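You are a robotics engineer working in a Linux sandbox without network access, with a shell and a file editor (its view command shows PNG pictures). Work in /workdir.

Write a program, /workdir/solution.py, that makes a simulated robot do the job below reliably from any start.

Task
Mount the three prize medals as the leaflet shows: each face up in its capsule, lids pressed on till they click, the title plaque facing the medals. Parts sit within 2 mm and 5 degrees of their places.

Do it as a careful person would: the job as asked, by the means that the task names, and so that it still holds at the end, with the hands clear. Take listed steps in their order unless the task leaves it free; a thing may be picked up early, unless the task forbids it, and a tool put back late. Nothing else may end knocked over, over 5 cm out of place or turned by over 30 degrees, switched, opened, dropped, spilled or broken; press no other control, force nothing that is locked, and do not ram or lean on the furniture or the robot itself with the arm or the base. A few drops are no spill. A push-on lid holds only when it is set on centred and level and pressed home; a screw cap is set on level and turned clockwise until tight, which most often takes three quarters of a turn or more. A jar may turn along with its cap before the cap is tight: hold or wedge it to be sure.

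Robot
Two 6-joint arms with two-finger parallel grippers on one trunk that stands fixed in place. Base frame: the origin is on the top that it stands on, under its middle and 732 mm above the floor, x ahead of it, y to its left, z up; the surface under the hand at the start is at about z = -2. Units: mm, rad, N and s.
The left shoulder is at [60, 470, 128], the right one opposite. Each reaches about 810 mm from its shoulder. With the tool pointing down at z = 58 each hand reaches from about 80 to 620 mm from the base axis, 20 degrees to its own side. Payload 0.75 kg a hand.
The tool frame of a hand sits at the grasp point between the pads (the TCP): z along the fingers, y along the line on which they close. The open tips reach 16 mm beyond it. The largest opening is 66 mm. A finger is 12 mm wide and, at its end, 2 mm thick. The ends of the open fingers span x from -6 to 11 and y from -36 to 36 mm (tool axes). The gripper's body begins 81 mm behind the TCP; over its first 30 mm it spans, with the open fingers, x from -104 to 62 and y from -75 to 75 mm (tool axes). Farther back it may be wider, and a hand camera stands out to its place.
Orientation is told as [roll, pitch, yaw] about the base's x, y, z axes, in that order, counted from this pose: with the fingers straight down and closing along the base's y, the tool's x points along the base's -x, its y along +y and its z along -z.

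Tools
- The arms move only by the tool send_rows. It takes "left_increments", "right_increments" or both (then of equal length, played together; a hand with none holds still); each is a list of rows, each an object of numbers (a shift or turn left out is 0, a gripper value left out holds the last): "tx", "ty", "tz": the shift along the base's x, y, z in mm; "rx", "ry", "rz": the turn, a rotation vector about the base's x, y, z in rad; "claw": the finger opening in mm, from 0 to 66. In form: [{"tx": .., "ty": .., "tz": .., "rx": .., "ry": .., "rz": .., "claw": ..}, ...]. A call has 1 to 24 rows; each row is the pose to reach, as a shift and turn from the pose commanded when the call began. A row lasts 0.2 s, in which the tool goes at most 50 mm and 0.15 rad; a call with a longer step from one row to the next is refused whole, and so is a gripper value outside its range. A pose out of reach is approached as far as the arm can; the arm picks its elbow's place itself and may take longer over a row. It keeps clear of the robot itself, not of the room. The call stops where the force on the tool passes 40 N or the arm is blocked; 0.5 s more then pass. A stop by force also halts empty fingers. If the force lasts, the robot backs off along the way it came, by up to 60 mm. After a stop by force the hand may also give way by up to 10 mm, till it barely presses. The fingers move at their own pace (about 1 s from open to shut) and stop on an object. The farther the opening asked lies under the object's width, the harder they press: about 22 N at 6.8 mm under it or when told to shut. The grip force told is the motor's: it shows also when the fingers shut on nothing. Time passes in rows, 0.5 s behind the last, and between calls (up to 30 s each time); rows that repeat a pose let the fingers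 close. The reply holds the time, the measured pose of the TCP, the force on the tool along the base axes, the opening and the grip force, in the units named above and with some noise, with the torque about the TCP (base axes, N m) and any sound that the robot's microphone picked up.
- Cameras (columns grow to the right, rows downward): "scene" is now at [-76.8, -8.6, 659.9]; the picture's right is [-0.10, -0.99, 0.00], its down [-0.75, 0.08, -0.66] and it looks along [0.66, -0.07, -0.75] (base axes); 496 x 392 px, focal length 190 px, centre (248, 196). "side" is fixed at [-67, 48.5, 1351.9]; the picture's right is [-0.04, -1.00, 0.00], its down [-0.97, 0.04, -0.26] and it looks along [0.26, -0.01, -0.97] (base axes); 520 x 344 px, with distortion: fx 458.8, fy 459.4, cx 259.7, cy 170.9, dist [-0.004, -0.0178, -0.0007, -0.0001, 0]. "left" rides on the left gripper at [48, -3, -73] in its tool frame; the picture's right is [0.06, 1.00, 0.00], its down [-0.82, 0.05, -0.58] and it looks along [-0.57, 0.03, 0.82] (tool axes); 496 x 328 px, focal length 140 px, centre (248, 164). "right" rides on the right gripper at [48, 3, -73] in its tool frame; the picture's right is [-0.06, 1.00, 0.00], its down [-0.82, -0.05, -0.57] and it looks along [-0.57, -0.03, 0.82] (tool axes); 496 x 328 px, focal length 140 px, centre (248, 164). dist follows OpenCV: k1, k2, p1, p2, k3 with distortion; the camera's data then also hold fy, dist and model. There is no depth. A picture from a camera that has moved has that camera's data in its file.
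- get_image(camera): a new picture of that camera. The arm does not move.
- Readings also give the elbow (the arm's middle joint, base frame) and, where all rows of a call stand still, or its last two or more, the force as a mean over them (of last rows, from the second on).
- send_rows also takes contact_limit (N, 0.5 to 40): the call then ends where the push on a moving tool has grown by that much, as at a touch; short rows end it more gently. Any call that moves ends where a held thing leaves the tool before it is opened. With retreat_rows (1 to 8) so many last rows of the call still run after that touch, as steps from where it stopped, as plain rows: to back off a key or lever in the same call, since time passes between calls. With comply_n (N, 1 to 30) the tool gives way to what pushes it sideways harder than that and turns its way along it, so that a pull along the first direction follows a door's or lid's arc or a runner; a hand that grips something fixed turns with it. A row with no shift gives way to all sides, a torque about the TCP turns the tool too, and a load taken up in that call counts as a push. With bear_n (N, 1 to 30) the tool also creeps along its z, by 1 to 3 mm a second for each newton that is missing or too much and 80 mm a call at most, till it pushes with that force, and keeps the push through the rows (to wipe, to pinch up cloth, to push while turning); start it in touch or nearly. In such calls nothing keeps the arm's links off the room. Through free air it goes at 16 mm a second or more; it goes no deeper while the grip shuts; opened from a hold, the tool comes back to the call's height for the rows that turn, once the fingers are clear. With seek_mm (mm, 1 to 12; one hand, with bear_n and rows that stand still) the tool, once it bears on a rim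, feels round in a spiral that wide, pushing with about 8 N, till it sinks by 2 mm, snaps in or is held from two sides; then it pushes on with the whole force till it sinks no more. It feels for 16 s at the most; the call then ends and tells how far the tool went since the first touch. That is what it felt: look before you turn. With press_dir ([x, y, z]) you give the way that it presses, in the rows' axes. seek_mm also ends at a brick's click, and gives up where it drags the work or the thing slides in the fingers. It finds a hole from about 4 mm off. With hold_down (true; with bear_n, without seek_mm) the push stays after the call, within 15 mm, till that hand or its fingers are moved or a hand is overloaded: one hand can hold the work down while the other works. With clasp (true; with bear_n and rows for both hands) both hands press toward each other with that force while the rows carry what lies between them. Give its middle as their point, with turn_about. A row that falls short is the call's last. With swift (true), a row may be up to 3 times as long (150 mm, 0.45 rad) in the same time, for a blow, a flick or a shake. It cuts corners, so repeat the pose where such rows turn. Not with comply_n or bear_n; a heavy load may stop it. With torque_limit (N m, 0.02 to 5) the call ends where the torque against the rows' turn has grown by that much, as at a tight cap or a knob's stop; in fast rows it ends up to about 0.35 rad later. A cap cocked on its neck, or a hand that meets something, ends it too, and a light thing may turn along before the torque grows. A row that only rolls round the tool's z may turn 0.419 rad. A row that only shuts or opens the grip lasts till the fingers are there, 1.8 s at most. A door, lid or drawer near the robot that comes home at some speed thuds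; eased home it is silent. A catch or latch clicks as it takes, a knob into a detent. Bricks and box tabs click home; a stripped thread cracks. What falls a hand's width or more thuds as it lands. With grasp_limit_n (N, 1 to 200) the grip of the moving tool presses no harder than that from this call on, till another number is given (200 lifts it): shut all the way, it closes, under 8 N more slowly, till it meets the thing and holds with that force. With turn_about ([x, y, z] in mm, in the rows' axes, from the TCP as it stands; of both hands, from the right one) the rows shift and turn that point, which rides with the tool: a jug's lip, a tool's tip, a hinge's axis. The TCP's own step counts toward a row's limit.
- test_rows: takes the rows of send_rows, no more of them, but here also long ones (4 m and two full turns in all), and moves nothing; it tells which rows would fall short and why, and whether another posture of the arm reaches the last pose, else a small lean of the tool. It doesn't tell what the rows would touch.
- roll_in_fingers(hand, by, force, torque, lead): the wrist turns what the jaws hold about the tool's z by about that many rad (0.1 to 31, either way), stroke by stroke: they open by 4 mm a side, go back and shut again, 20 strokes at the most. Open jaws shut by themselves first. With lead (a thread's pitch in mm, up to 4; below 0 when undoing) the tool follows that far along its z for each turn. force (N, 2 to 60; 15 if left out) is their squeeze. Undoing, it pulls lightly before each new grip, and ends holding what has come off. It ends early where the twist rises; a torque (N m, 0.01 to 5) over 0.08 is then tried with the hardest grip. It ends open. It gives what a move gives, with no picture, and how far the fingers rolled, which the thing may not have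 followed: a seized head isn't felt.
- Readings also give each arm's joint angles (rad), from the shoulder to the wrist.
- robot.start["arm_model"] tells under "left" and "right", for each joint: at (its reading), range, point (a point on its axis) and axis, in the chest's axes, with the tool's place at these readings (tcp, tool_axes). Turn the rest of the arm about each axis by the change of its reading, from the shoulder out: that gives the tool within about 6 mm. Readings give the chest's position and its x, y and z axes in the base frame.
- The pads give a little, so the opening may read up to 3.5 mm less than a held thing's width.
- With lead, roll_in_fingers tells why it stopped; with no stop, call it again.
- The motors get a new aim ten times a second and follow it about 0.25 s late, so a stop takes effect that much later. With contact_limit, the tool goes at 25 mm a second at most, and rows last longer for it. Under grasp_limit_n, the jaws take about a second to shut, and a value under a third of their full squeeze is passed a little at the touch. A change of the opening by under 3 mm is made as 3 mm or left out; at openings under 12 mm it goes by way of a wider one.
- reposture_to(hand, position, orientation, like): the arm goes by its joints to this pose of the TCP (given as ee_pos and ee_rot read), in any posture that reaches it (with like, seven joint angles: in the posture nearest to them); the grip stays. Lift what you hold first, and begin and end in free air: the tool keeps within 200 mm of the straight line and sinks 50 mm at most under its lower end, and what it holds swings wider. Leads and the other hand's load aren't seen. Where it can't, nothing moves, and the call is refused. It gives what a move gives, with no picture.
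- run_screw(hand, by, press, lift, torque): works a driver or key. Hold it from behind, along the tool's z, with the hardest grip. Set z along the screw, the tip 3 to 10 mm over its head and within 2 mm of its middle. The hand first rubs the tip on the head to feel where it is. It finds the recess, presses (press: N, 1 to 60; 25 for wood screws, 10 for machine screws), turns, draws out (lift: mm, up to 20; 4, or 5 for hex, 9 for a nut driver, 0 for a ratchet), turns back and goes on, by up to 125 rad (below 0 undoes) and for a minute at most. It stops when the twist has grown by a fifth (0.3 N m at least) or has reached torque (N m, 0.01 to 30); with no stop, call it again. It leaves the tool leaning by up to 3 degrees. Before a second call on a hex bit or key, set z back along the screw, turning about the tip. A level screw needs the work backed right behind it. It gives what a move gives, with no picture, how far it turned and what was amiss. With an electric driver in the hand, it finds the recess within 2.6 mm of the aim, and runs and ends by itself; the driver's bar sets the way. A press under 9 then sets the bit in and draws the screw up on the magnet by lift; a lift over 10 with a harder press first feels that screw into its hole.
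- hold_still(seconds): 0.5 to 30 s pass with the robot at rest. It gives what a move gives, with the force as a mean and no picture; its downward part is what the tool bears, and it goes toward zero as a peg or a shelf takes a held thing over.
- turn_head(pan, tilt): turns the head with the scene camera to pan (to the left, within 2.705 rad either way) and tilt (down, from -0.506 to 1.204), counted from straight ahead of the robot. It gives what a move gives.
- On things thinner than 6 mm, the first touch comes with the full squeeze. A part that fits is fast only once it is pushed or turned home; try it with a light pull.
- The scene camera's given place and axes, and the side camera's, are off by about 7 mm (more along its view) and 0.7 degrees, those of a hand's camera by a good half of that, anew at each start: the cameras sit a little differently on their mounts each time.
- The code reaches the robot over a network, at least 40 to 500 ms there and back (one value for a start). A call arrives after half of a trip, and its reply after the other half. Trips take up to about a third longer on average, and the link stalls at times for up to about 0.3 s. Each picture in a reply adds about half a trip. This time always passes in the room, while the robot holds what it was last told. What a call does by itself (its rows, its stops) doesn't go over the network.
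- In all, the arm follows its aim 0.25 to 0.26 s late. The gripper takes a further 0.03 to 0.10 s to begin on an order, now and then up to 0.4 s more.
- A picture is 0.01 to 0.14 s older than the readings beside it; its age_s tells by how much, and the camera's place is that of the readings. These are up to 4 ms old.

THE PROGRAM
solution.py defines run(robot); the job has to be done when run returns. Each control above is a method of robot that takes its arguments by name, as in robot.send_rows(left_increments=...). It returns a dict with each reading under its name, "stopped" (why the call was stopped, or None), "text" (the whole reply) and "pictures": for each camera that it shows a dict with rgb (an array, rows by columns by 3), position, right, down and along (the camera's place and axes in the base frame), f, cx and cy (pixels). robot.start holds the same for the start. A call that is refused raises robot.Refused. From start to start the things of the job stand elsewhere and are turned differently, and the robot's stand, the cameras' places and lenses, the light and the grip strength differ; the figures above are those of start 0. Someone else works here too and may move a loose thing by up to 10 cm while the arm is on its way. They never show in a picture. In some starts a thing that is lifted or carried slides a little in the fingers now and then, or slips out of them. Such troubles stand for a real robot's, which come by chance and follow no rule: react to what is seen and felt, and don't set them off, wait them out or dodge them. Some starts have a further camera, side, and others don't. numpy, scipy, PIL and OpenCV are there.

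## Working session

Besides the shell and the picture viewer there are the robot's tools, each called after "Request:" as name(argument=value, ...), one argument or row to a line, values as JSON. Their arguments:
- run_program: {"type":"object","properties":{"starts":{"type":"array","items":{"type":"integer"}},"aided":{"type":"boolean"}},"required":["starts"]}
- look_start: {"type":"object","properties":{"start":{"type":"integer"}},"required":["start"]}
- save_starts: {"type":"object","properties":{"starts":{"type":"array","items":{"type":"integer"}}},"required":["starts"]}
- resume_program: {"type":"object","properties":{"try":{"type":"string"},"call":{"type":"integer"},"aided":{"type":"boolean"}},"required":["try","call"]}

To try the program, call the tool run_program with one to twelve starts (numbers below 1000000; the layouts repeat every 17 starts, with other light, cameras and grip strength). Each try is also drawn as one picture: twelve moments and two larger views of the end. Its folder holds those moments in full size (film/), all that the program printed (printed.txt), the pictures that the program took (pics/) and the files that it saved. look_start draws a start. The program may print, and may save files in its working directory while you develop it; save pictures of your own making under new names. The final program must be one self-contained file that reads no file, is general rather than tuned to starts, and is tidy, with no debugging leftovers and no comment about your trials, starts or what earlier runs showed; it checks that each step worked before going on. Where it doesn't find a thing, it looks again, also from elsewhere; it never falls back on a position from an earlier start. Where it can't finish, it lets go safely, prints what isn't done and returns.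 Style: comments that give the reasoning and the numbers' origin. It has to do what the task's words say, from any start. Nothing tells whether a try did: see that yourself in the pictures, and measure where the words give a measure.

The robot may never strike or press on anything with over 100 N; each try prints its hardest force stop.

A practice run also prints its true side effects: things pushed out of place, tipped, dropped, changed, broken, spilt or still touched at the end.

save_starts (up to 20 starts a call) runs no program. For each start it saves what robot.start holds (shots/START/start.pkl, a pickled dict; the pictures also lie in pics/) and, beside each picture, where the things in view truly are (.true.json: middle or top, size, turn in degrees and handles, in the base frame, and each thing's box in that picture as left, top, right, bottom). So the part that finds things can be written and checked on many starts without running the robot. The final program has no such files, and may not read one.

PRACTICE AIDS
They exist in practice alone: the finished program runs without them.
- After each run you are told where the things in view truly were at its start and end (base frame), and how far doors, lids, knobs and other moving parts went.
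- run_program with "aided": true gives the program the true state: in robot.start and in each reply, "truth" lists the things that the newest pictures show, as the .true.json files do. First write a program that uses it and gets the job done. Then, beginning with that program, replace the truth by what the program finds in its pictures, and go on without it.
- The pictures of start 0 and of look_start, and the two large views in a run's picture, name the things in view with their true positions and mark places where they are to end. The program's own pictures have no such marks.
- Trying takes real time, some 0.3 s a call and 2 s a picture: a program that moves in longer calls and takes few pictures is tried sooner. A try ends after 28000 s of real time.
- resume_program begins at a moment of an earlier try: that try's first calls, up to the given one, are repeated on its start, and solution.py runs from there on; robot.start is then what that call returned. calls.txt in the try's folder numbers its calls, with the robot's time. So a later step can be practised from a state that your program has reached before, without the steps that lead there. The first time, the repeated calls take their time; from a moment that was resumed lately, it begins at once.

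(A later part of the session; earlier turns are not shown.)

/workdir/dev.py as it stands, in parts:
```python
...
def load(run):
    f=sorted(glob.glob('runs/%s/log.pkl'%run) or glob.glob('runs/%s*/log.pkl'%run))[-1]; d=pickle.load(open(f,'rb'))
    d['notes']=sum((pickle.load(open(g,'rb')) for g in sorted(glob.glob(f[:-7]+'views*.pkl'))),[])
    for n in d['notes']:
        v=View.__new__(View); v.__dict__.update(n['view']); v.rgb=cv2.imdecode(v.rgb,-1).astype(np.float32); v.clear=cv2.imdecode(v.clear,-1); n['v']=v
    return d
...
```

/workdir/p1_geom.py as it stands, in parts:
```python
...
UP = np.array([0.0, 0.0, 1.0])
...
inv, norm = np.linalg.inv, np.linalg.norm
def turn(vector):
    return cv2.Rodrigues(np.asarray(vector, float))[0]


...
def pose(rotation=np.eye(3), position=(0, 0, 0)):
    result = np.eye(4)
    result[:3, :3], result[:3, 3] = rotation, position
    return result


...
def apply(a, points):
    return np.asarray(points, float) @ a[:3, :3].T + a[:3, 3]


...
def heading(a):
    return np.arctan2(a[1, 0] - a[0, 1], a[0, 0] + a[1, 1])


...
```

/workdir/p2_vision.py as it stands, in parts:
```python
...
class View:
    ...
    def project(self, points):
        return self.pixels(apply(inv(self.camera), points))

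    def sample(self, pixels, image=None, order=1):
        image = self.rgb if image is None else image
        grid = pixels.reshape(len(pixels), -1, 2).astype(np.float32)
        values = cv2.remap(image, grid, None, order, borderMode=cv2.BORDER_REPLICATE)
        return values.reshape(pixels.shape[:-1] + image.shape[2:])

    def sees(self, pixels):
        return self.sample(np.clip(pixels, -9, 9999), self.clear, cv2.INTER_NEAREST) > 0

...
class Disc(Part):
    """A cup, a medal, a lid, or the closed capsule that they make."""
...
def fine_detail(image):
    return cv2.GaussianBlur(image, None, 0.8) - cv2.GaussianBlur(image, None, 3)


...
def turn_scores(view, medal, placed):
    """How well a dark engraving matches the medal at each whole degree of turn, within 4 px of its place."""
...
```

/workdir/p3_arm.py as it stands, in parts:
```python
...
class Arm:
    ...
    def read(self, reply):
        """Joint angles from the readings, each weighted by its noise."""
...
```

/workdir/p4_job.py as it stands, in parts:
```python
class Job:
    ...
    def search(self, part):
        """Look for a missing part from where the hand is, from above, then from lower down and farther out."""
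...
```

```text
truly, parts that move: library seal press lever turns from 0 (shut) to 26 (open) degrees: -0 at the start, -0 to -0 on the way, -0 at the end; library seal press seal die slides from 0 (shut) to 16 (open) mm: -0 at the start, -0 to -0 on the way, -0 at the end; sleeve heat sealer bar turns from 0 (shut) to 24 (open) degrees: -0 at the start, -0 to -0 on the way, -0 at the end; numbering press knob turns from 0 (shut) to 18 (open) degrees: -0 at the start, -0 to -0 on the way, -0 at the end; postage printer print key slides from 0 (shut) to 3 (open) mm: -0 at the start, -0 to -0 on the way, -0 at the end; desk right top drawer slides from 0 (shut) to 360 (open) mm: 0 at the start, 0 to 0 on the way, 0 at the end
All three medals and the plaque are mounted.

start 165: the program ran to its end; ended at 1195 s after 809 calls; force stops 0; side effects: none; picture: runs/030_start165/film.png
truly, at the start (base frame, mm): small capsule cup middle [180.0, 273.0, 8.0], turned 28.0 degrees; bronze prize medal middle [352.0, -71.0, 25.0], turned -95.0 degrees; large capsule cup middle [315.0, 251.0, 19.0], turned -45.0 degrees; gold prize medal middle [345.0, -160.0, 25.0], turned -95.0 degrees; medium capsule cup middle [327.0, 161.0, 22.0], turned -59.0 degrees; silver prize medal middle [360.0, 24.0, 25.0], turned -95.0 degrees; title plaque middle [393.0, 142.0, 29.0], turned -95.0 degrees; small capsule lid middle [324.0, -307.0, 18.0], turned 79.0 degrees; large capsule lid middle [144.0, -329.0, 18.0], turned -40.0 degrees; medium capsule lid middle [239.0, -227.0, 18.0], turned 80.0 degrees; medal stand middle [243.0, -61.0, 26.0], turned -95.0 degrees; medal board middle [287.0, -65.0, 11.0], turned -95.0 degrees; medal leaflet middle [563.0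, -157.0, 132.0], turned -95.0 degrees; library seal press lever middle [299.0, 511.0, 132.0], turned to -0.0 degrees (shut 0.0, open 26.0); sleeve heat sealer bar middle [590.0, 256.0, 96.0], turned to -0.0 degrees (shut 0.0, open 24.0); library seal press seal die middle [326.0, 509.0, 58.0], slid to -0.0 (shut 0.0, open 16.0)
truly, at the end (base frame, mm): small capsule cup middle [239.0, 15.0, 38.0], turned -167.0 degrees; bronze prize medal middle [238.0, 15.0, 43.0], turned -96.0 degrees; large capsule cup middle [232.0, -61.0, 38.0], turned -164.0 degrees; gold prize medal middle [231.0, -61.0, 43.0], turned -93.0 degrees; medium capsule cup middle [226.0, -137.0, 38.0], turned 108.0 degrees; silver prize medal middle [226.0, -137.0, 43.0], turned -93.0 degrees; title plaque middle [281.0, -64.0, 45.0], turned -95.0 degrees; small capsule lid middle [239.0, 15.0, 44.0], turned -67.0 degrees; large capsule lid middle [232.0, -61.0, 44.0], turned -34.0 degrees; medium capsule lid middle [226.0, -137.0, 44.0], turned -36.0 degrees; library seal press lever middle [299.0, 511.0, 132.0], turned to -0.0 degrees (shut 0.0, open 26.0); library seal press seal die middle [326.0, 509.0, 58.0], slid to -0.0 (shut 0.0, open 16.0); library seal press middle [326.0, 509.0, 49.0], turned -95.0 degrees; postage printer print key middle [507.0, -450.0, 129.0], slid to -0.0 (shut 0.0, open 3.0); numbering press knob middle [224.0, -637.0, 74.0], turned to -0.0 degrees (shut 0.0, open 18.0); postage printer middle [520.0, -451.0, 62.0], turned -95.0 degrees
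truly, parts that move: library seal press lever turns from 0 (shut) to 26 (open) degrees: -0 at the start, -0 to -0 on the way, -0 at the end; sleeve heat sealer bar turns from 0 (shut) to 24 (open) degrees: -0 at the start, -0 to -0 on the way, -0 at the end; library seal press seal die slides from 0 (shut) to 16 (open) mm: -0 at the start, -0 to -0 on the way, -0 at the end; hole punch lever turns from 0 (shut) to 20 (open) degrees: -0 at the start, -0 to -0 on the way, -0 at the end; postage printer print key slides from 0 (shut) to 3 (open) mm: -0 at the start, -0 to -0 on the way, -0 at the end; numbering press knob turns from 0 (shut) to 18 (open) degrees: -0 at the start, -0 to -0 on the way, -0 at the end; desk right top drawer slides from 0 (shut) to 360 (open) mm: 0 at the start, 0 to 0 on the way, 0 at the end
All three medals and the plaque are mounted.

start 166: the program ran to its end; ended at 1093 s after 569 calls; force stops 0; side effects: none; picture: runs/030_start166/film.png
truly, at the start (base frame, mm): small capsule cup middle [264.0, 352.0, 20.0], turned 69.0 degrees; bronze prize medal middle [360.0, 43.0, 23.0], turned -93.0 degrees; large capsule cup middle [295.0, 254.0, 20.0], turned 69.0 degrees; gold prize medal middle [356.0, -47.0, 23.0], turned -93.0 degrees; medium capsule cup middle [341.0, 323.0, 20.0], turned 4.0 degrees; silver prize medal middle [365.0, 138.0, 23.0], turned -93.0 degrees; title plaque middle [394.0, 257.0, 27.0], turned -93.0 degrees; small capsule lid middle [291.0, -136.0, 16.0], turned -139.0 degrees; large capsule lid middle [225.0, -246.0, 16.0], turned 147.0 degrees; medium capsule lid middle [217.0, -122.0, 16.0], turned -93.0 degrees; numbering press knob middle [251.0, -527.0, 72.0], turned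 to -0.0 degrees (shut 0.0, open 18.0); postage printer print key middle [528.0, -331.0, 127.0], slid to -0.0 (shut 0.0, open 3.0); library seal press lever middle [288.0, 622.0, 130.0], turned to -0.0 degrees (shut 0.0, open 26.0); postcard bundle middle [552.0, -557.0, 52.0], turned -112.0 degrees; postcard bundle middle [542.0, -547.0, 30.0], turned -86.0 degrees; numbering press middle [255.0, -527.0, 40.0], turned -93.0 degrees
truly, at the end (base frame, mm): small capsule cup middle [244.0, 126.0, 36.0], turned 46.0 degrees; bronze prize medal middle [243.0, 126.0, 41.0], turned -93.0 degrees; large capsule cup middle [240.0, 49.0, 36.0], turned 50.0 degrees; gold prize medal middle [239.0, 49.0, 41.0], turned -95.0 degrees; medium capsule cup middle [236.0, -28.0, 36.0], turned -51.0 degrees; silver prize medal middle [235.0, -28.0, 41.0], turned -92.0 degrees; title plaque middle [289.0, 46.0, 43.0], turned -93.0 degrees; small capsule lid middle [244.0, 126.0, 42.0], turned -97.0 degrees; large capsule lid middle [240.0, 49.0, 42.0], turned 161.0 degrees; medium capsule lid middle [236.0, -28.0, 42.0], turned -90.0 degrees; numbering press knob middle [251.0, -527.0, 72.0], turned to -0.0 degrees (shut 0.0, open 18.0); library seal press lever middle [288.0, 622.0, 130.0], turned to -0.0 degrees (shut 0.0, open 26.0); numbering press middle [255.0, -527.0, 40.0], turned -93.0 degrees; library seal press seal die middle [315.0, 621.0, 56.0], slid to -0.0 (shut 0.0, open 16.0); postage printer print key middle [528.0, -331.0, 127.0], slid to -0.0 (shut 0.0, open 3.0); library seal press middle [315.0, 621.0, 47.0], turned -93.0 degrees
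truly, parts that move: numbering press knob turns from 0 (shut) to 18 (open) degrees: -0 at the start, -0 to -0 on the way, -0 at the end; postage printer print key slides from 0 (shut) to 3 (open) mm: -0 at the start, -0 to -0 on the way, -0 at the end; library seal press lever turns from 0 (shut) to 26 (open) degrees: -0 at the start, -0 to -0 on the way, -0 at the end; library seal press seal die slides from 0 (shut) to 16 (open) mm: -0 at the start, -0 to -0 on the way, -0 at the end; sleeve heat sealer bar turns from 0 (shut) to 24 (open) degrees: -0 at the start, -0 to -0 on the way, -0 at the end; desk right top drawer slides from 0 (shut) to 360 (open) mm: 0 at the start, 0 to 0 on the way, 0 at the end
All three medals and the plaque are mounted.

start 167: the program ran to its end; ended at 1034 s after 668 calls; force stops 0; side effects: none; picture: runs/030_start167/film.png
truly, at the start (base frame, mm): small capsule cup middle [174.0, 216.0, 14.0], turned 161.0 degrees; bronze prize medal middle [347.0, -70.0, 24.0], turned -97.0 degrees; large capsule cup middle [263.0, 111.0, 21.0], turned 1.0 degrees; gold prize medal middle [336.0, -159.0, 24.0], turned -97.0 degrees; medium capsule cup middle [389.0, 230.0, 21.0], turned -109.0 degrees; silver prize medal middle [358.0, 24.0, 24.0], turned -97.0 degrees; title plaque middle [394.0, 141.0, 28.0], turned -97.0 degrees; small capsule lid middle [289.0, -238.0, 17.0], turned 53.0 degrees; large capsule lid middle [139.0, -255.0, 17.0], turned 18.0 degrees; medium capsule lid middle [279.0, -318.0, 17.0], turned -127.0 degrees; medal board middle [282.0, -62.0, 10.0], turned -97.0 degrees; medal stand middle [237.0, -57.0, 25.0], turned -97.0 degrees; medal leaflet middle [556.0, -102.0,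 131.0], turned -94.0 degrees; library seal press lever middle [313.0, 513.0, 131.0], turned to -0.0 degrees (shut 0.0, open 26.0); library seal press seal die middle [339.0, 510.0, 57.0], slid to -0.0 (shut 0.0, open 16.0); sleeve heat sealer bar middle [594.0, 249.0, 94.0], turned to -0.0 degrees (shut 0.0, open 24.0)
truly, at the end (base frame, mm): small capsule cup middle [236.0, 19.0, 37.0], turned -135.0 degrees; bronze prize medal middle [235.0, 19.0, 42.0], turned -95.0 degrees; large capsule cup middle [227.0, -57.0, 37.0], turned -7.0 degrees; gold prize medal middle [227.0, -56.0, 42.0], turned -96.0 degrees; medium capsule cup middle [218.0, -134.0, 37.0], turned -169.0 degrees; silver prize medal middle [217.0, -134.0, 42.0], turned -97.0 degrees; title plaque middle [276.0, -61.0, 44.0], turned -97.0 degrees; small capsule lid middle [236.0, 19.0, 43.0], turned 88.0 degrees; large capsule lid middle [227.0, -57.0, 43.0], turned 22.0 degrees; medium capsule lid middle [218.0, -134.0, 43.0], turned -96.0 degrees; library seal press lever middle [313.0, 513.0, 131.0], turned to -0.0 degrees (shut 0.0, open 26.0); library seal press seal die middle [339.0, 510.0, 57.0], slid to -0.0 (shut 0.0, open 16.0); postage printer print key middle [489.0, -454.0, 128.0], slid to -0.0 (shut 0.0, open 3.0); library seal press middle [339.0, 510.0, 48.0], turned -97.0 degrees; numbering press knob middle [201.0, -632.0, 73.0], turned to -0.0 degrees (shut 0.0, open 18.0); postage printer middle [502.0, -455.0, 61.0], turned -97.0 degrees
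truly, parts that move: library seal press lever turns from 0 (shut) to 26 (open) degrees: -0 at the start, -0 to -0 on the way, -0 at the end; library seal press seal die slides from 0 (shut) to 16 (open) mm: -0 at the start, -0 to -0 on the way, -0 at the end; sleeve heat sealer bar turns from 0 (shut) to 24 (open) degrees: -0 at the start, -0 to -0 on the way, -0 at the end; postage printer print key slides from 0 (shut) to 3 (open) mm: -0 at the start, -0 to -0 on the way, -0 at the end; numbering press knob turns from 0 (shut) to 18 (open) degrees: -0 at the start, -0 to -0 on the way, -0 at the end; hole punch lever turns from 0 (shut) to 20 (open) degrees: -0 at the start, -0 to -0 on the way, -0 at the end; desk right top drawer slides from 0 (shut) to 360 (open) mm: 0 at the start, 0 to 0 on the way, 0 at the end
All three medals and the plaque are mounted.

start 168: the program ran to its end; ended at 1127 s after 659 calls; force stops 0; side effects: none; picture: runs/030_start168/film.png
truly, at the start (base frame, mm): small capsule cup middle [399.0, 243.0, 18.0], turned -88.0 degrees; bronze prize medal middle [351.0, -71.0, 25.0], turned -96.0 degrees; large capsule cup middle [280.0, 95.0, 22.0], turned 82.0 degrees; gold prize medal middle [341.0, -161.0, 25.0], turned -96.0 degrees; medium capsule cup middle [322.0, 176.0, 22.0], turned 71.0 degrees; silver prize medal middle [361.0, 23.0, 25.0], turned -96.0 degrees; title plaque middle [398.0, 140.0, 30.0], turned -96.0 degrees; small capsule lid middle [326.0, -251.0, 18.0], turned -71.0 degrees; large capsule lid middle [148.0, -344.0, 18.0], turned 175.0 degrees; medium capsule lid middle [324.0, -365.0, 18.0], turned 56.0 degrees; medal stand middle [242.0, -59.0, 27.0], turned -96.0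 degrees; medal board middle [286.0, -64.0, 12.0], turned -96.0 degrees; medal leaflet middle [528.0, -125.0, 132.0], turned -95.0 degrees; sleeve heat sealer bar middle [597.0, 248.0, 96.0], turned to -0.0 degrees (shut 0.0, open 24.0); sleeve heat sealer middle [586.0, 250.0, 38.0], turned -96.0 degrees; library seal press lever middle [314.0, 512.0, 132.0], turned to -0.0 degrees (shut 0.0, open 26.0)
truly, at the end (base frame, mm): small capsule cup middle [239.0, 19.0, 38.0], turned 136.0 degrees; bronze prize medal middle [240.0, 19.0, 44.0], turned -96.0 degrees; large capsule cup middle [231.0, -56.0, 38.0], turned 72.0 degrees; gold prize medal middle [231.0, -56.0, 44.0], turned -95.0 degrees; medium capsule cup middle [223.0, -133.0, 38.0], turned 9.0 degrees; silver prize medal middle [222.0, -133.0, 44.0], turned -95.0 degrees; title plaque middle [280.0, -61.0, 46.0], turned -96.0 degrees; small capsule lid middle [239.0, 19.0, 45.0], turned -56.0 degrees; large capsule lid middle [231.0, -56.0, 45.0], turned -170.0 degrees; medium capsule lid middle [223.0, -133.0, 45.0], turned 74.0 degrees; library seal press lever middle [314.0, 512.0, 132.0], turned to -0.0 degrees (shut 0.0, open 26.0); library seal press seal die middle [341.0, 509.0, 58.0], slid to -0.0 (shut 0.0, open 16.0); postage printer print key middle [495.0, -455.0, 130.0], slid to -0.0 (shut 0.0, open 3.0); library seal press middle [341.0, 509.0, 50.0], turned -96.0 degrees; numbering press knob middle [207.0, -634.0, 75.0], turned to -0.0 degrees (shut 0.0, open 18.0); postage printer middle [508.0, -456.0, 62.0], turned -96.0 degrees
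truly, parts that move: sleeve heat sealer bar turns from 0 (shut) to 24 (open) degrees: -0 at the start, -0 to -0 on the way, -0 at the end; library seal press lever turns from 0 (shut) to 26 (open) degrees: -0 at the start, -0 to -0 on the way, -0 at the end; library seal press seal die slides from 0 (shut) to 16 (open) mm: -0 at the start, -0 to -0 on the way, -0 at the end; postage printer print key slides from 0 (shut) to 3 (open) mm: -0 at the start, -0 to -0 on the way, -0 at the end; numbering press knob turns from 0 (shut) to 18 (open) degrees: -0 at the start, -0 to -0 on the way, -0 at the end; hole punch lever turns from 0 (shut) to 20 (open) degrees: -0 at the start, -0 to -0 on the way, -0 at the end; desk right top drawer slides from 0 (shut) to 360 (open) mm: 30.3 at the start, 30.3 to 30.3 on the way, 30.3 at the end
All three medals and the plaque are mounted.

start 169: the program ran to its end; ended at 826 s after 516 calls; force stops 0; side effects: none; picture: runs/030_start169/film.png
truly, at the start (base frame, mm): small capsule cup middle [146.0, 311.0, 14.0], turned -157.0 degrees; bronze prize medal middle [374.0, 68.0, 21.0], turned -83.0 degrees; large capsule cup middle [245.0, 244.0, 18.0], turned 100.0 degrees; gold prize medal middle [385.0, -21.0, 21.0], turned -83.0 degrees; medium capsule cup middle [295.0, 364.0, 18.0], turned -118.0 degrees; silver prize medal middle [363.0, 162.0, 21.0], turned -83.0 degrees; title plaque middle [372.0, 284.0, 26.0], turned -83.0 degrees; small capsule lid middle [390.0, -177.0, 14.0], turned 45.0 degrees; large capsule lid middle [243.0, -228.0, 14.0], turned 119.0 degrees; medium capsule lid middle [310.0, -124.0, 14.0], turned 99.0 degrees; numbering press knob middle [363.0, -512.0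, 71.0], turned to -0.0 degrees (shut 0.0, open 18.0); numbering press middle [367.0, -512.0, 39.0], turned -83.0 degrees; sleeve heat sealer bar middle [541.0, 436.0, 92.0], turned to -0.0 degrees (shut 0.0, open 24.0); postage printer print key middle [603.0, -272.0, 126.0], slid to -0.0 (shut 0.0, open 3.0); postcard bundle middle [665.0, -491.0, 51.0], turned -102.0 degrees; postcard bundle middle [653.0, -483.0, 29.0], turned -76.0 degrees
truly, at the end (base frame, mm): small capsule cup middle [246.0, 130.0, 34.0], turned 154.0 degrees; bronze prize medal middle [246.0, 130.0, 40.0], turned -83.0 degrees; large capsule cup middle [255.0, 53.0, 34.0], turned 96.0 degrees; gold prize medal middle [255.0, 53.0, 40.0], turned -84.0 degrees; medium capsule cup middle [264.0, -24.0, 34.0], turned -164.0 degrees; silver prize medal middle [264.0, -25.0, 40.0], turned -83.0 degrees; title plaque middle [304.0, 59.0, 42.0], turned -83.0 degrees; small capsule lid middle [246.0, 130.0, 41.0], turned 106.0 degrees; large capsule lid middle [255.0, 53.0, 41.0], turned 143.0 degrees; medium capsule lid middle [264.0, -24.0, 41.0], turned 106.0 degrees; numbering press knob middle [363.0, -512.0, 71.0], turned to -0.0 degrees (shut 0.0, open 18.0); library seal press lever middle [206.0, 627.0, 128.0], turned to -0.0 degrees (shut 0.0, open 26.0); numbering press middle [367.0, -512.0, 39.0], turned -83.0 degrees; library seal press seal die middle [232.0, 630.0, 55.0], slid to -0.0 (shut 0.0, open 16.0); sleeve heat sealer bar middle [541.0, 436.0, 92.0], turned to -0.0 degrees (shut 0.0, open 24.0); library seal press middle [232.0, 630.0, 46.0], turned -83.0 degrees
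truly, parts that move: numbering press knob turns from 0 (shut) to 18 (open) degrees: -0 at the start, -0 to -0 on the way, -0 at the end; sleeve heat sealer bar turns from 0 (shut) to 24 (open) degrees: -0 at the start, -0 to -0 on the way, -0 at the end; postage printer print key slides from 0 (shut) to 3 (open) mm: -0 at the start, -0 to -0 on the way, -0 at the end; library seal press lever turns from 0 (shut) to 26 (open) degrees: -0 at the start, -0 to -0 on the way, -0 at the end; library seal press seal die slides from 0 (shut) to 16 (open) mm: -0 at the start, -0 to -0 on the way, -0 at the end; desk right top drawer slides from 0 (shut) to 360 (open) mm: 0 at the start, 0 to 0 on the way, 0 at the end
All three medals and the plaque are mounted.
```

```bash
cd /workdir && python3 res.py 030; grep -c "  flip" runs/030_*/notes.txt
```

```text
start150 579c l z16/27/26 t0/0/0 y+1 | s z16/27/26 t0/0/0 y-1 | m z16/27/26 t0/0/0 y+1 | P z15 t0 y+0
       524 TROUBLE title plaque row 5 (left hand): the held thing left the tool; the commanded pose is now 
start153 533c l z16/28/27 t0/0/0 y+0 | s z16/28/27 t0/0/0 y+2 | m z16/28/27 t0/0/0 y+1 | P z16 t0 y+0
       30 TROUBLE large cup it is not where it was')
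       130 TROUBLE large medal row 7 (right hand): the held thing left the tool; the commanded pose is now 
start160 669c l z16/28/27 t0/0/0 y-1 | s z16/28/27 t0/0/0 y+1 | m z16/28/27 t0/0/0 y-1 | P z16 t0 y+0
       400 TROUBLE large lid it is not where it was')
start161 785c l z16/27/27 t0/0/0 y+1 | s z16/-14/-0 t0/0/0 y+56 | m z16/27/27 t0/0/0 y+0 | P z15 t0 y+0
       92 TROUBLE medium cup it is not where it was')
       225 TROUBLE small medal row 5 (left hand): the held thing left the tool; the commanded pose is now t
       343 TROUBLE small medal it is not where it was')
       385 HOPELESS small medal Hopeless('it is not to be found')
       448 TROUBLE medium medal row 13 (left hand): the held thing left the tool; the commanded pose is now
       621 TROUBLE medium medal row 8 (left hand): the held thing left the tool; the commanded pose is now 
       655 TROUBLE large lid row 8 (right hand): the held thing left the tool; the commanded pose is now th
start162 723c l z16/27/26 t0/0/0 y+2 | s z16/27/26 t0/0/0 y-1 | m z16/27/26 t0/0/0 y+0 | P z15 t0 y+0
       218 TROUBLE small medal the arm stopped: out of reach')
       339 TROUBLE medium medal out of reach')
       415 TROUBLE large lid it is not where it was')
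start163 527c l z16/27/27 t0/0/0 y+0 | s z16/27/27 t0/0/0 y+1 | m z16/27/27 t0/0/0 y+1 | P z15 t0 y+0
start164 493c l z16/27/26 t0/0/0 y-2 | s z16/27/26 t0/0/0 y+1 | m z16/27/26 t0/0/0 y+0 | P z15 t0 y+0
start165 809c l z16/27/26 t0/0/0 y+2 | s z16/27/26 t0/0/0 y-1 | m z16/27/26 t0/0/0 y+2 | P z15 t0 y+0
       355 TROUBLE medium medal row 5 (left hand): the held thing left the tool; the commanded pose is now 
start166 569c l z16/27/26 t0/0/0 y-2 | s z16/27/26 t0/0/0 y+0 | m z16/27/26 t0/0/0 y+1 | P z15 t0 y+0
start167 668c l z16/27/26 t0/0/0 y+1 | s z16/27/26 t0/0/0 y+2 | m z16/27/26 t0/0/0 y+0 | P z15 t0 y+0
start168 659c l z16/28/27 t0/0/0 y+1 | s z16/28/27 t0/0/0 y+0 | m z16/28/27 t0/0/0 y+1 | P z16 t0 y+0
start169 516c l z16/28/27 t0/0/0 y-1 | s z16/28/27 t0/0/0 y+0 | m z16/28/27 t0/0/0 y+0 | P z16 t0 y+0
runs/030_start150/notes.txt:4
runs/030_start153/notes.txt:4
runs/030_start160/notes.txt:8
runs/030_start161/notes.txt:4
runs/030_start162/notes.txt:8
runs/030_start163/notes.txt:4
runs/030_start164/notes.txt:4
runs/030_start165/notes.txt:8
runs/030_start166/notes.txt:4
runs/030_start167/notes.txt:8
runs/030_start168/notes.txt:8
runs/030_start169/notes.txt:4
```

```bash
cd /workdir && grep -nE "PLAN|TROUBLE|HOPELESS|found" runs/030_start161/notes.txt | sed -E "s/ +/ /g" | cut -c1-150 | tail -n +11
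```

```text
31:54 PLAN small cup 0.05 left yaw -34.98 lean 0.00 direct True
49:89 found medium cup 0.37 0.99 at [-14.6 16.5 32.8] t0.0 TRUE [-99.7 277.1 -7.1] t21
50:89 PLAN medium cup 0.05 right yaw 72.38 lean 0.00 direct True
53:92 TROUBLE medium cup Trouble('it is not where it was')
54:107 found medium cup 0.33 0.95 at [-94.6 276.6 -5.9] t22.0 TRUE [-96.5 276.9 -6.5] t21
55:107 PLAN medium cup 1.43 left yaw -18.93 lean -0.25 direct False
68:130 PLAN medium cup 0.03 right yaw 85.13 lean 0.00 direct True
86:164 PLAN large medal 0.04 right yaw 67.40 lean 0.00 direct True
102:204 PLAN small medal 4.16 left yaw -50.74 lean 0.60 direct True
114:225 TROUBLE small medal Trouble('the arm stopped: stopped in row 5 (left hand): the held thing left the tool; the commanded pose is now the measur
116:320 found small medal 0.13 0.47 at [ 34.6 -101.9 17.1] t24.6 TRUE [-133.7 142.1 -13.9] t0 y56
125:337 PLAN small medal 3.95 right yaw 2.54 lean 0.60 direct True
130:343 TROUBLE small medal Trouble('it is not where it was')
131:385 HOPELESS small medal Hopeless('it is not to be found')
132:386 PLAN medium medal 4.25 left yaw -44.44 lean 0.60 direct True
146:414 found medium medal 0.33 1.00 at [-46.3 169.5 0. ] t0.0 TRUE [-47.1 167.6 -0.1] t180 y-40
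156:434 PLAN medium medal 4.25 left yaw -52.64 lean 0.60 direct True
165:448 TROUBLE medium medal Trouble('the arm stopped: stopped in row 13 (left hand): the held thing left the tool; the commanded pose is now the meas
167:544 found medium medal 0.16 0.56 at [-74. 170.1 0. ] t0.0 TRUE [-73.5 169.5 -0.1] t180 y-26
177:565 PLAN medium medal 4.25 left yaw -55.98 lean 0.60 direct True
192:597 found medium medal 0.33 1.00 at [-48.9 169.8 0. ] t0.0 TRUE [-49.2 168.4 -0.1] t0 y-33
194:599 PLAN medium medal 1.33 left yaw -67.26 lean 0.25 direct True
207:621 TROUBLE medium medal Trouble('the arm stopped: stopped in row 8 (left hand): the held thing left the tool; the commanded pose is now the measu
209:636 PLAN large lid 0.24 right yaw 16.59 lean 0.00 direct True
220:655 TROUBLE large lid Trouble('the arm stopped: stopped in row 8 (right hand): the held thing left the tool; the commanded pose is now the measure
225:670 PLAN medium lid 0.03 right yaw 59.69 lean 0.00 direct True
252:740 PLAN title plaque 0.94 left yaw -89.76 lean 0.12 direct True
```

```bash
cd /workdir && cat > y1.py <<'E'
import re,glob,sys
for d in sorted(glob.glob('runs/%s_*'%sys.argv[1])):
    out=[];cur=[]
    for l in open(d+'/notes.txt'):
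        w=l.split()
        if len(w)>1 and w[1]=='face':
            cur.append((w[2][0]+w[3],int(w[4]),float(w[5]),re.search(r' t(\d+) y',l).group(1)))
        elif len(w)>1 and w[1]=='PLAN' and cur:
            if w[3]=='medal':
                b=max(cur,key=lambda c:c[2]); out.append('%s n%d %s %d %.2f t%s%s'%(w[2][0],len(cur),*b,' FLIP' if 'lean 0.60' in l else ''))
            cur=[]
    print(d[-3:],' | '.join(out))
E
python3 y1.py 030; grep " face" runs/030_start163/notes.txt | sed -E "s/ +/ /g" | head -24 | cut -c1-130
```

```text
150 l n1 r6 0 0.57 t0 | s n1 r6 -109 0.33 t0 FLIP | s n10 l5 -20 0.17 t180 FLIP | s n3 l0 -11 0.50 t0 | m n1 l6 24 0.53 t0
153 l n1 r6 0 0.61 t0 | l n1 r6 4 0.79 t14 | s n8 l4 109 0.16 t180 FLIP | s n1 l0 7 0.63 t0 | m n1 l6 -108 0.46 t0
160 l n10 r2 134 0.20 t180 FLIP | l n1 r0 10 0.65 t0 | s n1 l6 101 0.15 t0 FLIP | s n10 r2 -82 0.18 t180 FLIP | s n5 r4 11 0.60 t0 | m n1 l4 0 0.69 t0
161 l n1 r6 0 0.56 t0 | s n8 r3 177 0.22 t0 FLIP | m n9 l7 91 0.17 t180 FLIP | m n9 l7 -105 0.18 t180 FLIP | m n1 l0 -33 0.76 t0
162 l n1 r6 24 0.49 t0 | s n1 r6 -72 0.24 t0 FLIP | s n8 r6 -50 0.16 t180 FLIP | s n2 r0 101 0.53 t0 | m n8 r0 34 0.16 t180 FLIP | m n1 r0 34 0.78 t0
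163 l n8 l7 119 0.17 t180 FLIP | l n1 l0 -5 0.77 t0 | s n1 l6 -108 0.39 t0 | m n1 l6 0 0.52 t0
164 l n1 r6 24 0.52 t0 | s n8 l3 -158 0.17 t180 FLIP | s n2 l1 5 0.58 t0 | m n1 l6 -109 0.44 t0
165 l n1 r6 0 0.69 t0 | s n1 r6 -109 0.30 t0 FLIP | s n10 l3 -65 0.18 t180 FLIP | s n1 r0 -175 0.86 t0 | m n10 l6 159 0.18 t180 FLIP | m n10 l2 118 0.16 t180 FLIP | m n1 r0 128 0.90 t0
166 l n1 r6 12 0.45 t0 | s n1 l6 93 0.25 t0 FLIP | s n8 l7 -46 0.18 t180 FLIP | s n3 l2 -9 0.50 t0 | m n1 l6 -108 0.41 t0
167 l n1 r6 0 0.71 t0 | s n1 r6 -96 0.16 t0 FLIP | s n10 l2 -46 0.18 t180 FLIP | s n5 l1 -12 0.51 t0 | m n10 l2 -58 0.18 t180 FLIP | m n1 l0 -11 0.76 t0
168 l n1 r6 0 0.63 t0 | s n1 r6 -84 0.27 t0 FLIP | s n8 r1 -163 0.18 t180 FLIP | s n1 r0 11 0.68 t0 | m n8 r5 -85 0.18 t180 FLIP | m n1 r0 11 0.81 t0
169 l n8 l3 -58 0.16 t180 FLIP | l n1 l0 -11 0.82 t0 | s n1 l6 -83 0.49 t0 | m n1 l6 0 0.71 t0
146 face left 0 118 0.16 0.14 at [-39.1 170.1 -1.5] t0.8 TRUE [-38.3 170.5 -0.1] t180 y-56
149 face left 1 -115 0.13 0.13 at [-38.1 168.8 -2.2] t2.1 TRUE [-38.2 170.4 -0.1] t180 y-56
151 face left 2 -49 0.15 0.14 at [-38.4 171.2 -2. ] t0.3 TRUE [-38.3 170.5 -0.1] t180 y-56
153 face left 3 63 0.15 0.15 at [-38.4 170.2 -1.6] t1.5 TRUE [-38.2 170.5 -0.1] t180 y-56
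155 face left 4 136 0.13 0.13 at [-38.8 171.1 -1.3] t0.7 TRUE [-38.3 170.5 -0.1] t180 y-56
157 face left 5 -154 0.15 0.15 at [-40.1 170. -1.4] t0.4 TRUE [-38.3 170.5 -0.1] t180 y-56
159 face left 6 38 0.15 0.14 at [-37.9 170.5 -2.2] t0.3 TRUE [-38.3 170.5 -0.1] t180 y-56
161 face left 7 119 0.17 0.16 at [-39.2 170.1 -1.5] t0.3 TRUE [-38.3 170.5 -0.1] t180 y-56
194 face left 0 -5 0.77 0.56 at [-38.4 169.3 -0.4] t0.7 TRUE [-38.3 169.5 -0.1] t0 y-5
228 face left 6 -108 0.39 0.38 at [109.3 -0.9 7. ] t0.5 TRUE [109.6 0. 8.9] t0 y0
264 face left 6 0 0.52 0.50 at [109.2 94.2 7.5] t0.6 TRUE [110. 95. 8.9] t0 y0
455 face left 0 -5 0.79 0.53 at [-10.7 -0.7 27.8] t0.0 TRUE [-10.5 -0.6 26.9] t0 y-5
474 face left 0 0 0.85 0.57 at [-10.5 0. 27.7] t0.0 TRUE [-10.5 -0.6 26.9] t0 y0
479 face left 0 1 0.74 0.56 at [-11. 77.1 27.5] t0.0 TRUE [-11.7 77.5 26.9] t0 y1
484 face left 0 0 0.86 0.62 at [-11.1 -78.3 27.7] t0.0 TRUE [-11.3 -78.6 26.9] t0 y1
```

```bash
cd /workdir && cat dev.py | head -40; ls runs/030_start161/
```

```text
import pickle,glob,sys
for f in ('p1_geom.py','p2_vision.py'): exec(open(f).read())
from mont import mont
from scipy.optimize import least_squares
np.set_printoptions(precision=2,suppress=True,linewidth=170)
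TAB=pickle.load(open('tab.pkl','rb'))
def rpose(r,h): return pose(Rotation.from_euler('xyz',r[h+'_ee_rot']).as_matrix()@DOWN,r[h+'_ee_pos'])
def layout(f): return TAB[int(f.split('start')[1].split('/')[0])%17]
def standpose(T):
    m=np.array([T[k+' prize medal']['centre'] for k in('gold','silver','bronze')]); p=np.array(T['title plaque']['centre'])
    yaw=np.radians(T['title plaque']['yaw']+90); R=turn([0,0,yaw])
    return pose(R,m.mean(0)-R@[110,5/3,11.4])
def draw(view,sets,box=None,k=3):
    im=view.rgb.astype(np.uint8); x0,y0,x1,y1=box or (0,0,496,328)
    im=cv2.warpAffine(im,np.array([[k,0,(-x0+.5)*k-.5],[0,k,(-y0+.5)*k-.5]],float),(int((x1-x0)*k),int((y1-y0)*k)),flags=cv2.INTER_CUBIC)
    for uv,c in zip(sets,[(255,255,0),(0,255,255),(255,0,255),(255,0,0)]*9):
        for u in uv:
            if abs(u).max()<2e3: cv2.circle(im,tuple(np.round(((u-[x0,y0]+.5)*k-.5)*16).astype(int).tolist()),14,c,-1,cv2.LINE_AA,4)
    return im
exec(open('p3_arm.py').read())
class Fake:
    def __init__(s,start): s.start=start
def loadcal():
    O={}
    for k,V in pickle.load(open('cal.pkl','rb')).items():
        O[k]=[]
        for d in V:
            v=View.__new__(View); v.__dict__.update(d); v.rgb=v.rgb.astype(np.float32); O[k].append(v)
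    return O
def crop(v,p,sets=(),half=42,size=380):
    u=v.project(np.array(p,float)); return draw(v,sets,(u[0]-half,u[1]-half,u[0]+half,u[1]+half),size/2/half)[:size-1,:size-1]
def rect(v,o,a,b,na,nb,k=8,grid=10):
    A,B=np.meshgrid(np.arange(na*k)/k,np.arange(nb*k)/k); P=np.array(o)+A[...,None]*np.array(a)+B[...,None]*np.array(b)
    return np.clip(v.sample(v.project(P),order=cv2.INTER_CUBIC),0,255)
def load(run):
    f=sorted(glob.glob('runs/%s/log.pkl'%run) or glob.glob('runs/%s*/log.pkl'%run))[-1]; d=pickle.load(open(f,'rb'))
    d['notes']=sum((pickle.load(open(g,'rb')) for g in sorted(glob.glob(f[:-7]+'views*.pkl'))),[])
    for n in d['notes']:
        v=View.__new__(View); v.__dict__.update(n['view']); v.rgb=cv2.imdecode(v.rgb,-1).astype(np.float32); v.clear=cv2.imdecode(v.clear,-1); n['v']=v
    return d
calls.txt
film
film.png
log.pkl
notes.txt
pics
printed.txt
solution.py
views00.pkl
views01.pkl
views02.pkl
views03.pkl
views04.pkl
```

```bash
cd /workdir && cat > y2.py <<'E'
exec(open('dev.py').read())
import functools
engraving=functools.lru_cache(None)(engraving)
NM=dict(small='bronze',medium='silver',large='gold')
rows=[]
for d in sorted(glob.glob('runs/030_*')+glob.glob('runs/029_*')):
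    D=load(d[5:]); last=None;k=0
    for n in D['notes']:
        nm=n.get('name')
        if n['tag']=='measure': 
            k=k+1 if last==nm else 0; last=nm; P=n['fit']; tag='measure%d'%min(k,1)
        elif n['tag']=='pre': nm=last; P=n['poses'].get(nm); tag='pre'; k=-1
        elif n['tag']=='held': nm=n['held'][0][0]; P=n['poses'][nm]; tag='held'; k=-1
        elif n['tag']=='face': P=n['fit']; tag='face'
        else: continue
        if not nm or 'medal' not in nm or P is None: continue
        sz=nm.split()[0]; t=n['truth'][NM[sz]+' prize medal']; m=Disc('medal',sz)
        P=P@pose(turn(-heading(P)*UP))
        s=turn_scores(n['v'],m,P); y0=heading(n['S'])*57.3-90; y=int(round(t['yaw']-y0))
        eye=apply(inv(P),n['v'].camera[:3,3])
        rows.append(dict(run=d[5:],n=n['n'],tag=tag,size=sz,down=t['tilt']>90,max=s.max(),at=np.roll(s,-y+3)[:7].max(),peg=P[0,3]>100 and P[2,3]<12,eye=eye,z=P[2,3]))
pickle.dump(rows,open('y2.pkl','wb'))
for tag in ('measure0','measure1','pre','held','face'):
  for sz in NM:
    o=[]
    for dn in (False,True):
        v=np.array([r['max'] for r in rows if (r['tag'],r['size'],r['down'])==(tag,sz,dn)])
        o.append('n%d %s'%(len(v),np.percentile(v,[0,10,50,90,100])) if len(v) else '')
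    print(tag,sz,' || '.join(o))
E
python3 y2.py
```

```text
measure0 small n30 [0.12 0.14 0.17 0.24 0.46] || n13 [0.11 0.12 0.13 0.16 0.16]
measure0 medium n25 [0.17 0.19 0.22 0.58 0.64] || n12 [0.14 0.15 0.16 0.18 0.21]
measure0 large n25 [0.16 0.17 0.24 0.57 0.75] || n7 [0.12 0.13 0.15 0.17 0.18]
measure1 small n30 [0.13 0.14 0.21 0.28 0.57] || n15 [0.11 0.12 0.15 0.18 0.19]
measure1 medium n25 [0.14 0.24 0.34 0.49 0.61] || n12 [0.13 0.14 0.16 0.17 0.19]
measure1 large n25 [0.15 0.22 0.31 0.51 0.57] || n7 [0.14 0.14 0.16 0.17 0.18]
pre small n69 [0.11 0.13 0.18 0.31 0.56] || n26 [0.11 0.12 0.15 0.17 0.22]
pre medium n48 [0.16 0.21 0.32 0.52 0.71] || n22 [0.13 0.14 0.16 0.17 0.19]
pre large n54 [0.19 0.22 0.35 0.46 0.55] || n9 [0.12 0.13 0.15 0.18 0.2 ]
held small n57 [0.11 0.14 0.2  0.28 0.52] || n26 [0.12 0.13 0.17 0.19 0.2 ]
held medium n50 [0.14 0.2  0.31 0.49 0.65] || n19 [0.12 0.12 0.14 0.16 0.17]
held large n50 [0.16 0.19 0.26 0.45 0.58] || n14 [0.11 0.13 0.15 0.19 0.2 ]
face small n88 [0.08 0.18 0.57 0.81 0.9 ] || n117 [0.12 0.13 0.15 0.17 0.2 ]
face medium n48 [0.41 0.64 0.81 0.87 0.9 ] || n98 [0.1  0.13 0.14 0.17 0.18]
face large n44 [0.45 0.57 0.78 0.84 0.86] || n60 [0.12 0.13 0.15 0.17 0.2 ]
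```

```bash
cd /workdir && cat > y3.py <<'E'
exec(open('dev.py').read())
NM=dict(small='bronze',medium='silver',large='gold')
ims={}
for d in ['runs/030_start%d'%s for s in (150,160,165,168)]:
    D=load(d[5:]); last=None;k=0; seen=set()
    for n in D['notes']:
        nm=n.get('name')
        if n['tag']=='measure': 
            k=k+1 if last==nm else 0; last=nm; P=n['fit']; tag='measure%d'%min(k,1)
        elif n['tag']=='held': nm=n['held'][0][0]; P=n['poses'][nm]; tag='held'; k=-1
        elif n['tag']=='face': P=n['fit']; tag='face'; k=-1
        else: continue
        if nm!='small medal' or P is None: continue
        t=n['truth']['bronze prize medal']; dn=t['tilt']>90
        if (tag,dn) in seen: continue
        seen.add((tag,dn))
        grid=np.mgrid[60:-60:-1,60:-60:-1,0:1].reshape(3,120,120).transpose(1,2,0)/3
        im=n['v'].sample(n['v'].project(apply(P,grid+5*UP)),order=cv2.INTER_CUBIC); im=im/np.percentile(im[30:90,30:90],95)*200
        ims.setdefault(d,{})[dn,tag]=np.clip(im,0,255).astype(np.uint8)
out=np.vstack([np.hstack([v.get((dn,t),np.zeros((120,120,3),np.uint8)) for dn in (False,True) for t in ('face','measure0','measure1','held')]) for v in ims.values()])
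cv2.imwrite('v/a.png',out[...,::-1])
E
python3 y3.py; python3 - <<'E'
import pickle,numpy as np
np.set_printoptions(precision=0,suppress=True)
R=[r for r in pickle.load(open('/workdir/y2.pkl','rb')) if r['tag']=='face' and r['size']=='small' and not r['down'] and r['z']<15]
for r in sorted(R,key=lambda r:r['max']): print('%.2f'%r['max'],r['eye'],'P' if r['peg'] else '',end='; ')
E
```

```text
0.14 [ -9. -50. 144.] ; 0.15 [ -4.  -7. 133.] P; 0.15 [  2. -82. 144.] ; 0.16 [  6.  17. 133.] P; 0.17 [  4. -79. 142.] ; 0.18 [  6.  80. 140.] ; 0.19 [  4.  49. 137.] ; 0.20 [ 18.   7. 135.] ; 0.24 [  1.  14. 131.] P; 0.25 [  5.  76. 145.] ; 0.25 [ -6. -16. 129.] P; 0.27 [  7.  19. 131.] P; 0.30 [  5.  16. 126.] P; 0.33 [  7.  22. 124.] P; 0.35 [  7.   4. 146.] ; 0.37 [  9.  76. 145.] ; 0.39 [  1.   2. 137.] P; 0.40 [ 28. -18. 156.] ; 0.43 [ 33.  21. 143.] ; 0.43 [ 30. -26. 144.] ; 0.45 [ 11. -70. 145.] ; 0.46 [ 32.  19. 152.] ; 0.47 [ 33.  20. 147.] ; 0.49 [ -9. -26. 127.] P; 0.50 [ 14.   1. 140.] ; 0.50 [ 36.  20. 148.] ; 0.50 [ 11.  -4. 140.] ; 0.51 [  5.  79. 136.] ; 0.53 [ 35. -14. 146.] ; 0.53 [ 33.  20. 133.] ; 0.56 [ 36. -18. 148.] ; 0.56 [ 29.  24. 142.] ; 0.58 [  8.  78. 137.] ; 0.60 [ 10.  75. 131.] ; 0.60 [ 31.  30. 152.] ; 0.60 [ 32.  16. 149.] ; 0.61 [ 10.   7. 141.] ; 0.63 [ 32.  18. 143.] ; 0.63 [  2.  -5. 146.] ; 0.68 [ 37. -20. 146.] ; 0.86 [ 36. -16. 144.] ; 
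```

View /workdir/v/a.png

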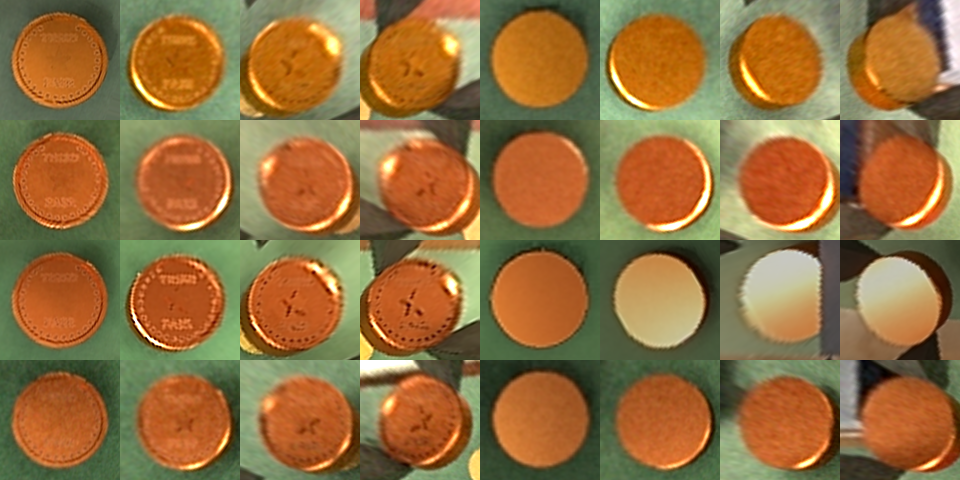

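```bash
cd /workdir && cat > y2.py <<'E'
exec(open('dev.py').read())
NM=dict(small='bronze',medium='silver',large='gold')
rows=[]
for d in sorted(glob.glob('runs/030_*')+glob.glob('runs/029_*')+glob.glob('runs/02[4567]_*')):
    try: D=load(d[5:])
    except Exception as e: print(d,e); continue
    last=None;k=0
    for n in D['notes']:
        nm=n.get('name')
        if n['tag']=='measure': 
            k=k+1 if last==nm else 0; last=nm; P=n['fit']; tag='measure%d'%min(k,1)
        elif n['tag']=='pre': nm=last; P=n['poses'].get(nm); tag='pre'; k=-1
        elif n['tag']=='held': nm=n['held'][0][0]; P=n['poses'][nm]; tag='held'; k=-1
        elif n['tag']=='face': P=n['fit']; tag='face'; k=-1
        else: continue
        if not nm or 'medal' not in nm or P is None or (tag=='face' and P[2,3]>25): continue
        sz=nm.split()[0]; t=n['truth'][NM[sz]+' prize medal']; m=Disc('medal',sz)
        grid = np.mgrid[59.5:-60:-1, 59.5:-60:-1, 0:1].reshape(3, 120,120).transpose(1, 2, 0) * m.radius / 40
        px=n['v'].project(apply(P,grid+5*UP))
        rows.append(dict(run=d[5:],n=n['n'],tag=tag,size=sz,down=t['tilt']>90,im=np.log(np.maximum(n['v'].sample(px, order=cv2.INTER_CUBIC).sum(2), 0) + 30).astype(np.float32),sees=n['v'].sees(px),peg=P[0,3]>100 and P[2,3]<12,eye=apply(inv(P),n['v'].camera[:3,3])))
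pickle.dump(rows,open('y2.pkl','wb')); print(len(rows))
E
python3 y2.py; cat > y4.py <<'E'
exec(open('dev.py').read())
import functools
engraving=functools.lru_cache(None)(engraving)
rows=pickle.load(open('y2.pkl','rb'))
rr=np.hypot(*np.mgrid[-59.5:60,-59.5:60])
for r in rows:
    f=fine_detail(r['im']); image=f[16:104,16:104]
    image = np.tanh(image / (3 * image[24:64, 24:64].std() + 1e-3)) * r['sees'][16:104,16:104] / 20
    w = np.lib.stride_tricks.sliding_window_view(image, (80, 80)).reshape(-1, 6400)
    r['abs']=abs(w@engraving(r['size']).T).max()
    r['std']=f[rr<25].std()*10
    g=cv2.GaussianBlur(r['im'],None,2)-cv2.GaussianBlur(r['im'],None,4); r['g']=g[rr<24].std()*10
for key in ('abs','std','g'):
 for tag in ('measure0','measure1','pre','face'):
  for sz in ('small','medium','large'):
    o=[]
    for dn in (False,True):
        v=np.array([r[key] for r in rows if (r['tag'],r['size'],r['down'])==(tag,sz,dn)])
        o.append('n%d %s'%(len(v),np.percentile(v,[0,10,50,90,100])) if len(v) else '')
    print(key,tag,sz,' || '.join(o))
E
python3 y4.py
```

```text
1899
abs measure0 small n79 [0.18 0.2  0.26 0.38 0.52] || n13 [0.12 0.14 0.16 0.16 0.17]
abs measure0 medium n74 [0.18 0.24 0.31 0.49 0.64] || n13 [0.14 0.15 0.16 0.2  0.21]
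abs measure0 large n74 [0.24 0.31 0.4  0.49 0.74] || n7 [0.12 0.13 0.16 0.18 0.18]
abs measure1 small n79 [0.13 0.17 0.29 0.46 0.57] || n15 [0.13 0.13 0.17 0.19 0.22]
abs measure1 medium n74 [0.14 0.23 0.35 0.48 0.61] || n13 [0.13 0.14 0.16 0.18 0.2 ]
abs measure1 large n74 [0.17 0.23 0.35 0.5  0.7 ] || n7 [0.14 0.15 0.17 0.18 0.18]
abs pre small n164 [0.11 0.15 0.28 0.49 0.59] || n26 [0.12 0.13 0.16 0.19 0.23]
abs pre medium n131 [0.16 0.22 0.34 0.5  0.71] || n24 [0.12 0.14 0.16 0.17 0.19]
abs pre large n161 [0.17 0.24 0.34 0.47 0.72] || n9 [0.12 0.14 0.15 0.18 0.2 ]
abs face small n49 [0.1  0.2  0.44 0.6  0.86] || n117 [0.12 0.14 0.15 0.18 0.2 ]
abs face medium n16 [0.49 0.53 0.74 0.81 0.9 ] || n98 [0.12 0.13 0.15 0.17 0.18]
abs face large n17 [0.52 0.54 0.69 0.81 0.83] || n60 [0.12 0.14 0.15 0.17 0.2 ]
std measure0 small n79 [0.07 0.17 0.27 0.4  0.66] || n13 [0.03 0.06 0.12 0.23 0.32]
std measure0 medium n74 [0.1  0.14 0.21 0.32 0.46] || n13 [0.03 0.03 0.05 0.11 0.16]
std measure0 large n74 [0.12 0.16 0.25 0.35 0.49] || n7 [0.04 0.04 0.08 0.16 0.2 ]
std measure1 small n79 [0.08 0.25 0.35 0.56 1.04] || n15 [0.02 0.03 0.11 0.31 0.33]
std measure1 medium n74 [0.11 0.19 0.25 0.36 0.56] || n13 [0.03 0.04 0.07 0.14 0.16]
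std measure1 large n74 [0.14 0.2  0.29 0.36 0.54] || n7 [0.05 0.05 0.09 0.14 0.17]
std pre small n164 [0.14 0.24 0.36 0.56 1.  ] || n26 [0.03 0.05 0.12 0.28 0.39]
std pre medium n131 [0.1  0.18 0.25 0.4  0.87] || n24 [0.04 0.04 0.09 0.14 0.16]
std pre large n161 [0.15 0.21 0.29 0.38 0.68] || n9 [0.05 0.05 0.11 0.15 0.18]
std face small n49 [0.11 0.12 0.21 0.58 0.92] || n117 [0.03 0.03 0.07 0.15 0.26]
std face medium n16 [0.11 0.14 0.18 0.31 0.37] || n98 [0.02 0.02 0.04 0.08 0.11]
std face large n17 [0.11 0.13 0.23 0.31 0.68] || n60 [0.02 0.03 0.05 0.09 0.12]
g measure0 small n79 [0.05 0.12 0.21 0.28 0.42] || n13 [0.01 0.03 0.07 0.12 0.17]
g measure0 medium n74 [0.06 0.09 0.14 0.2  0.28] || n13 [0.01 0.02 0.03 0.06 0.07]
g measure0 large n74 [0.08 0.1  0.13 0.21 0.29] || n7 [0.02 0.02 0.03 0.07 0.08]
g measure1 small n79 [0.05 0.16 0.24 0.36 0.55] || n15 [0.01 0.03 0.08 0.16 0.22]
g measure1 medium n74 [0.08 0.1  0.15 0.22 0.27] || n13 [0.02 0.02 0.04 0.07 0.09]
g measure1 large n74 [0.08 0.12 0.16 0.23 0.3 ] || n7 [0.03 0.03 0.04 0.07 0.08]
g pre small n164 [0.1  0.15 0.25 0.36 0.62] || n26 [0.03 0.04 0.08 0.16 0.27]
g pre medium n131 [0.07 0.1  0.14 0.23 0.41] || n24 [0.02 0.02 0.05 0.07 0.08]
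g pre large n161 [0.08 0.13 0.17 0.22 0.29] || n9 [0.03 0.03 0.06 0.08 0.08]
g face small n49 [0.06 0.07 0.11 0.5  0.89] || n117 [0.01 0.02 0.03 0.07 0.12]
g face medium n16 [0.06 0.07 0.11 0.17 0.22] || n98 [0.01 0.01 0.02 0.03 0.05]
g face large n17 [0.06 0.06 0.09 0.15 0.31] || n60 [0.01 0.01 0.02 0.04 0.05]
```

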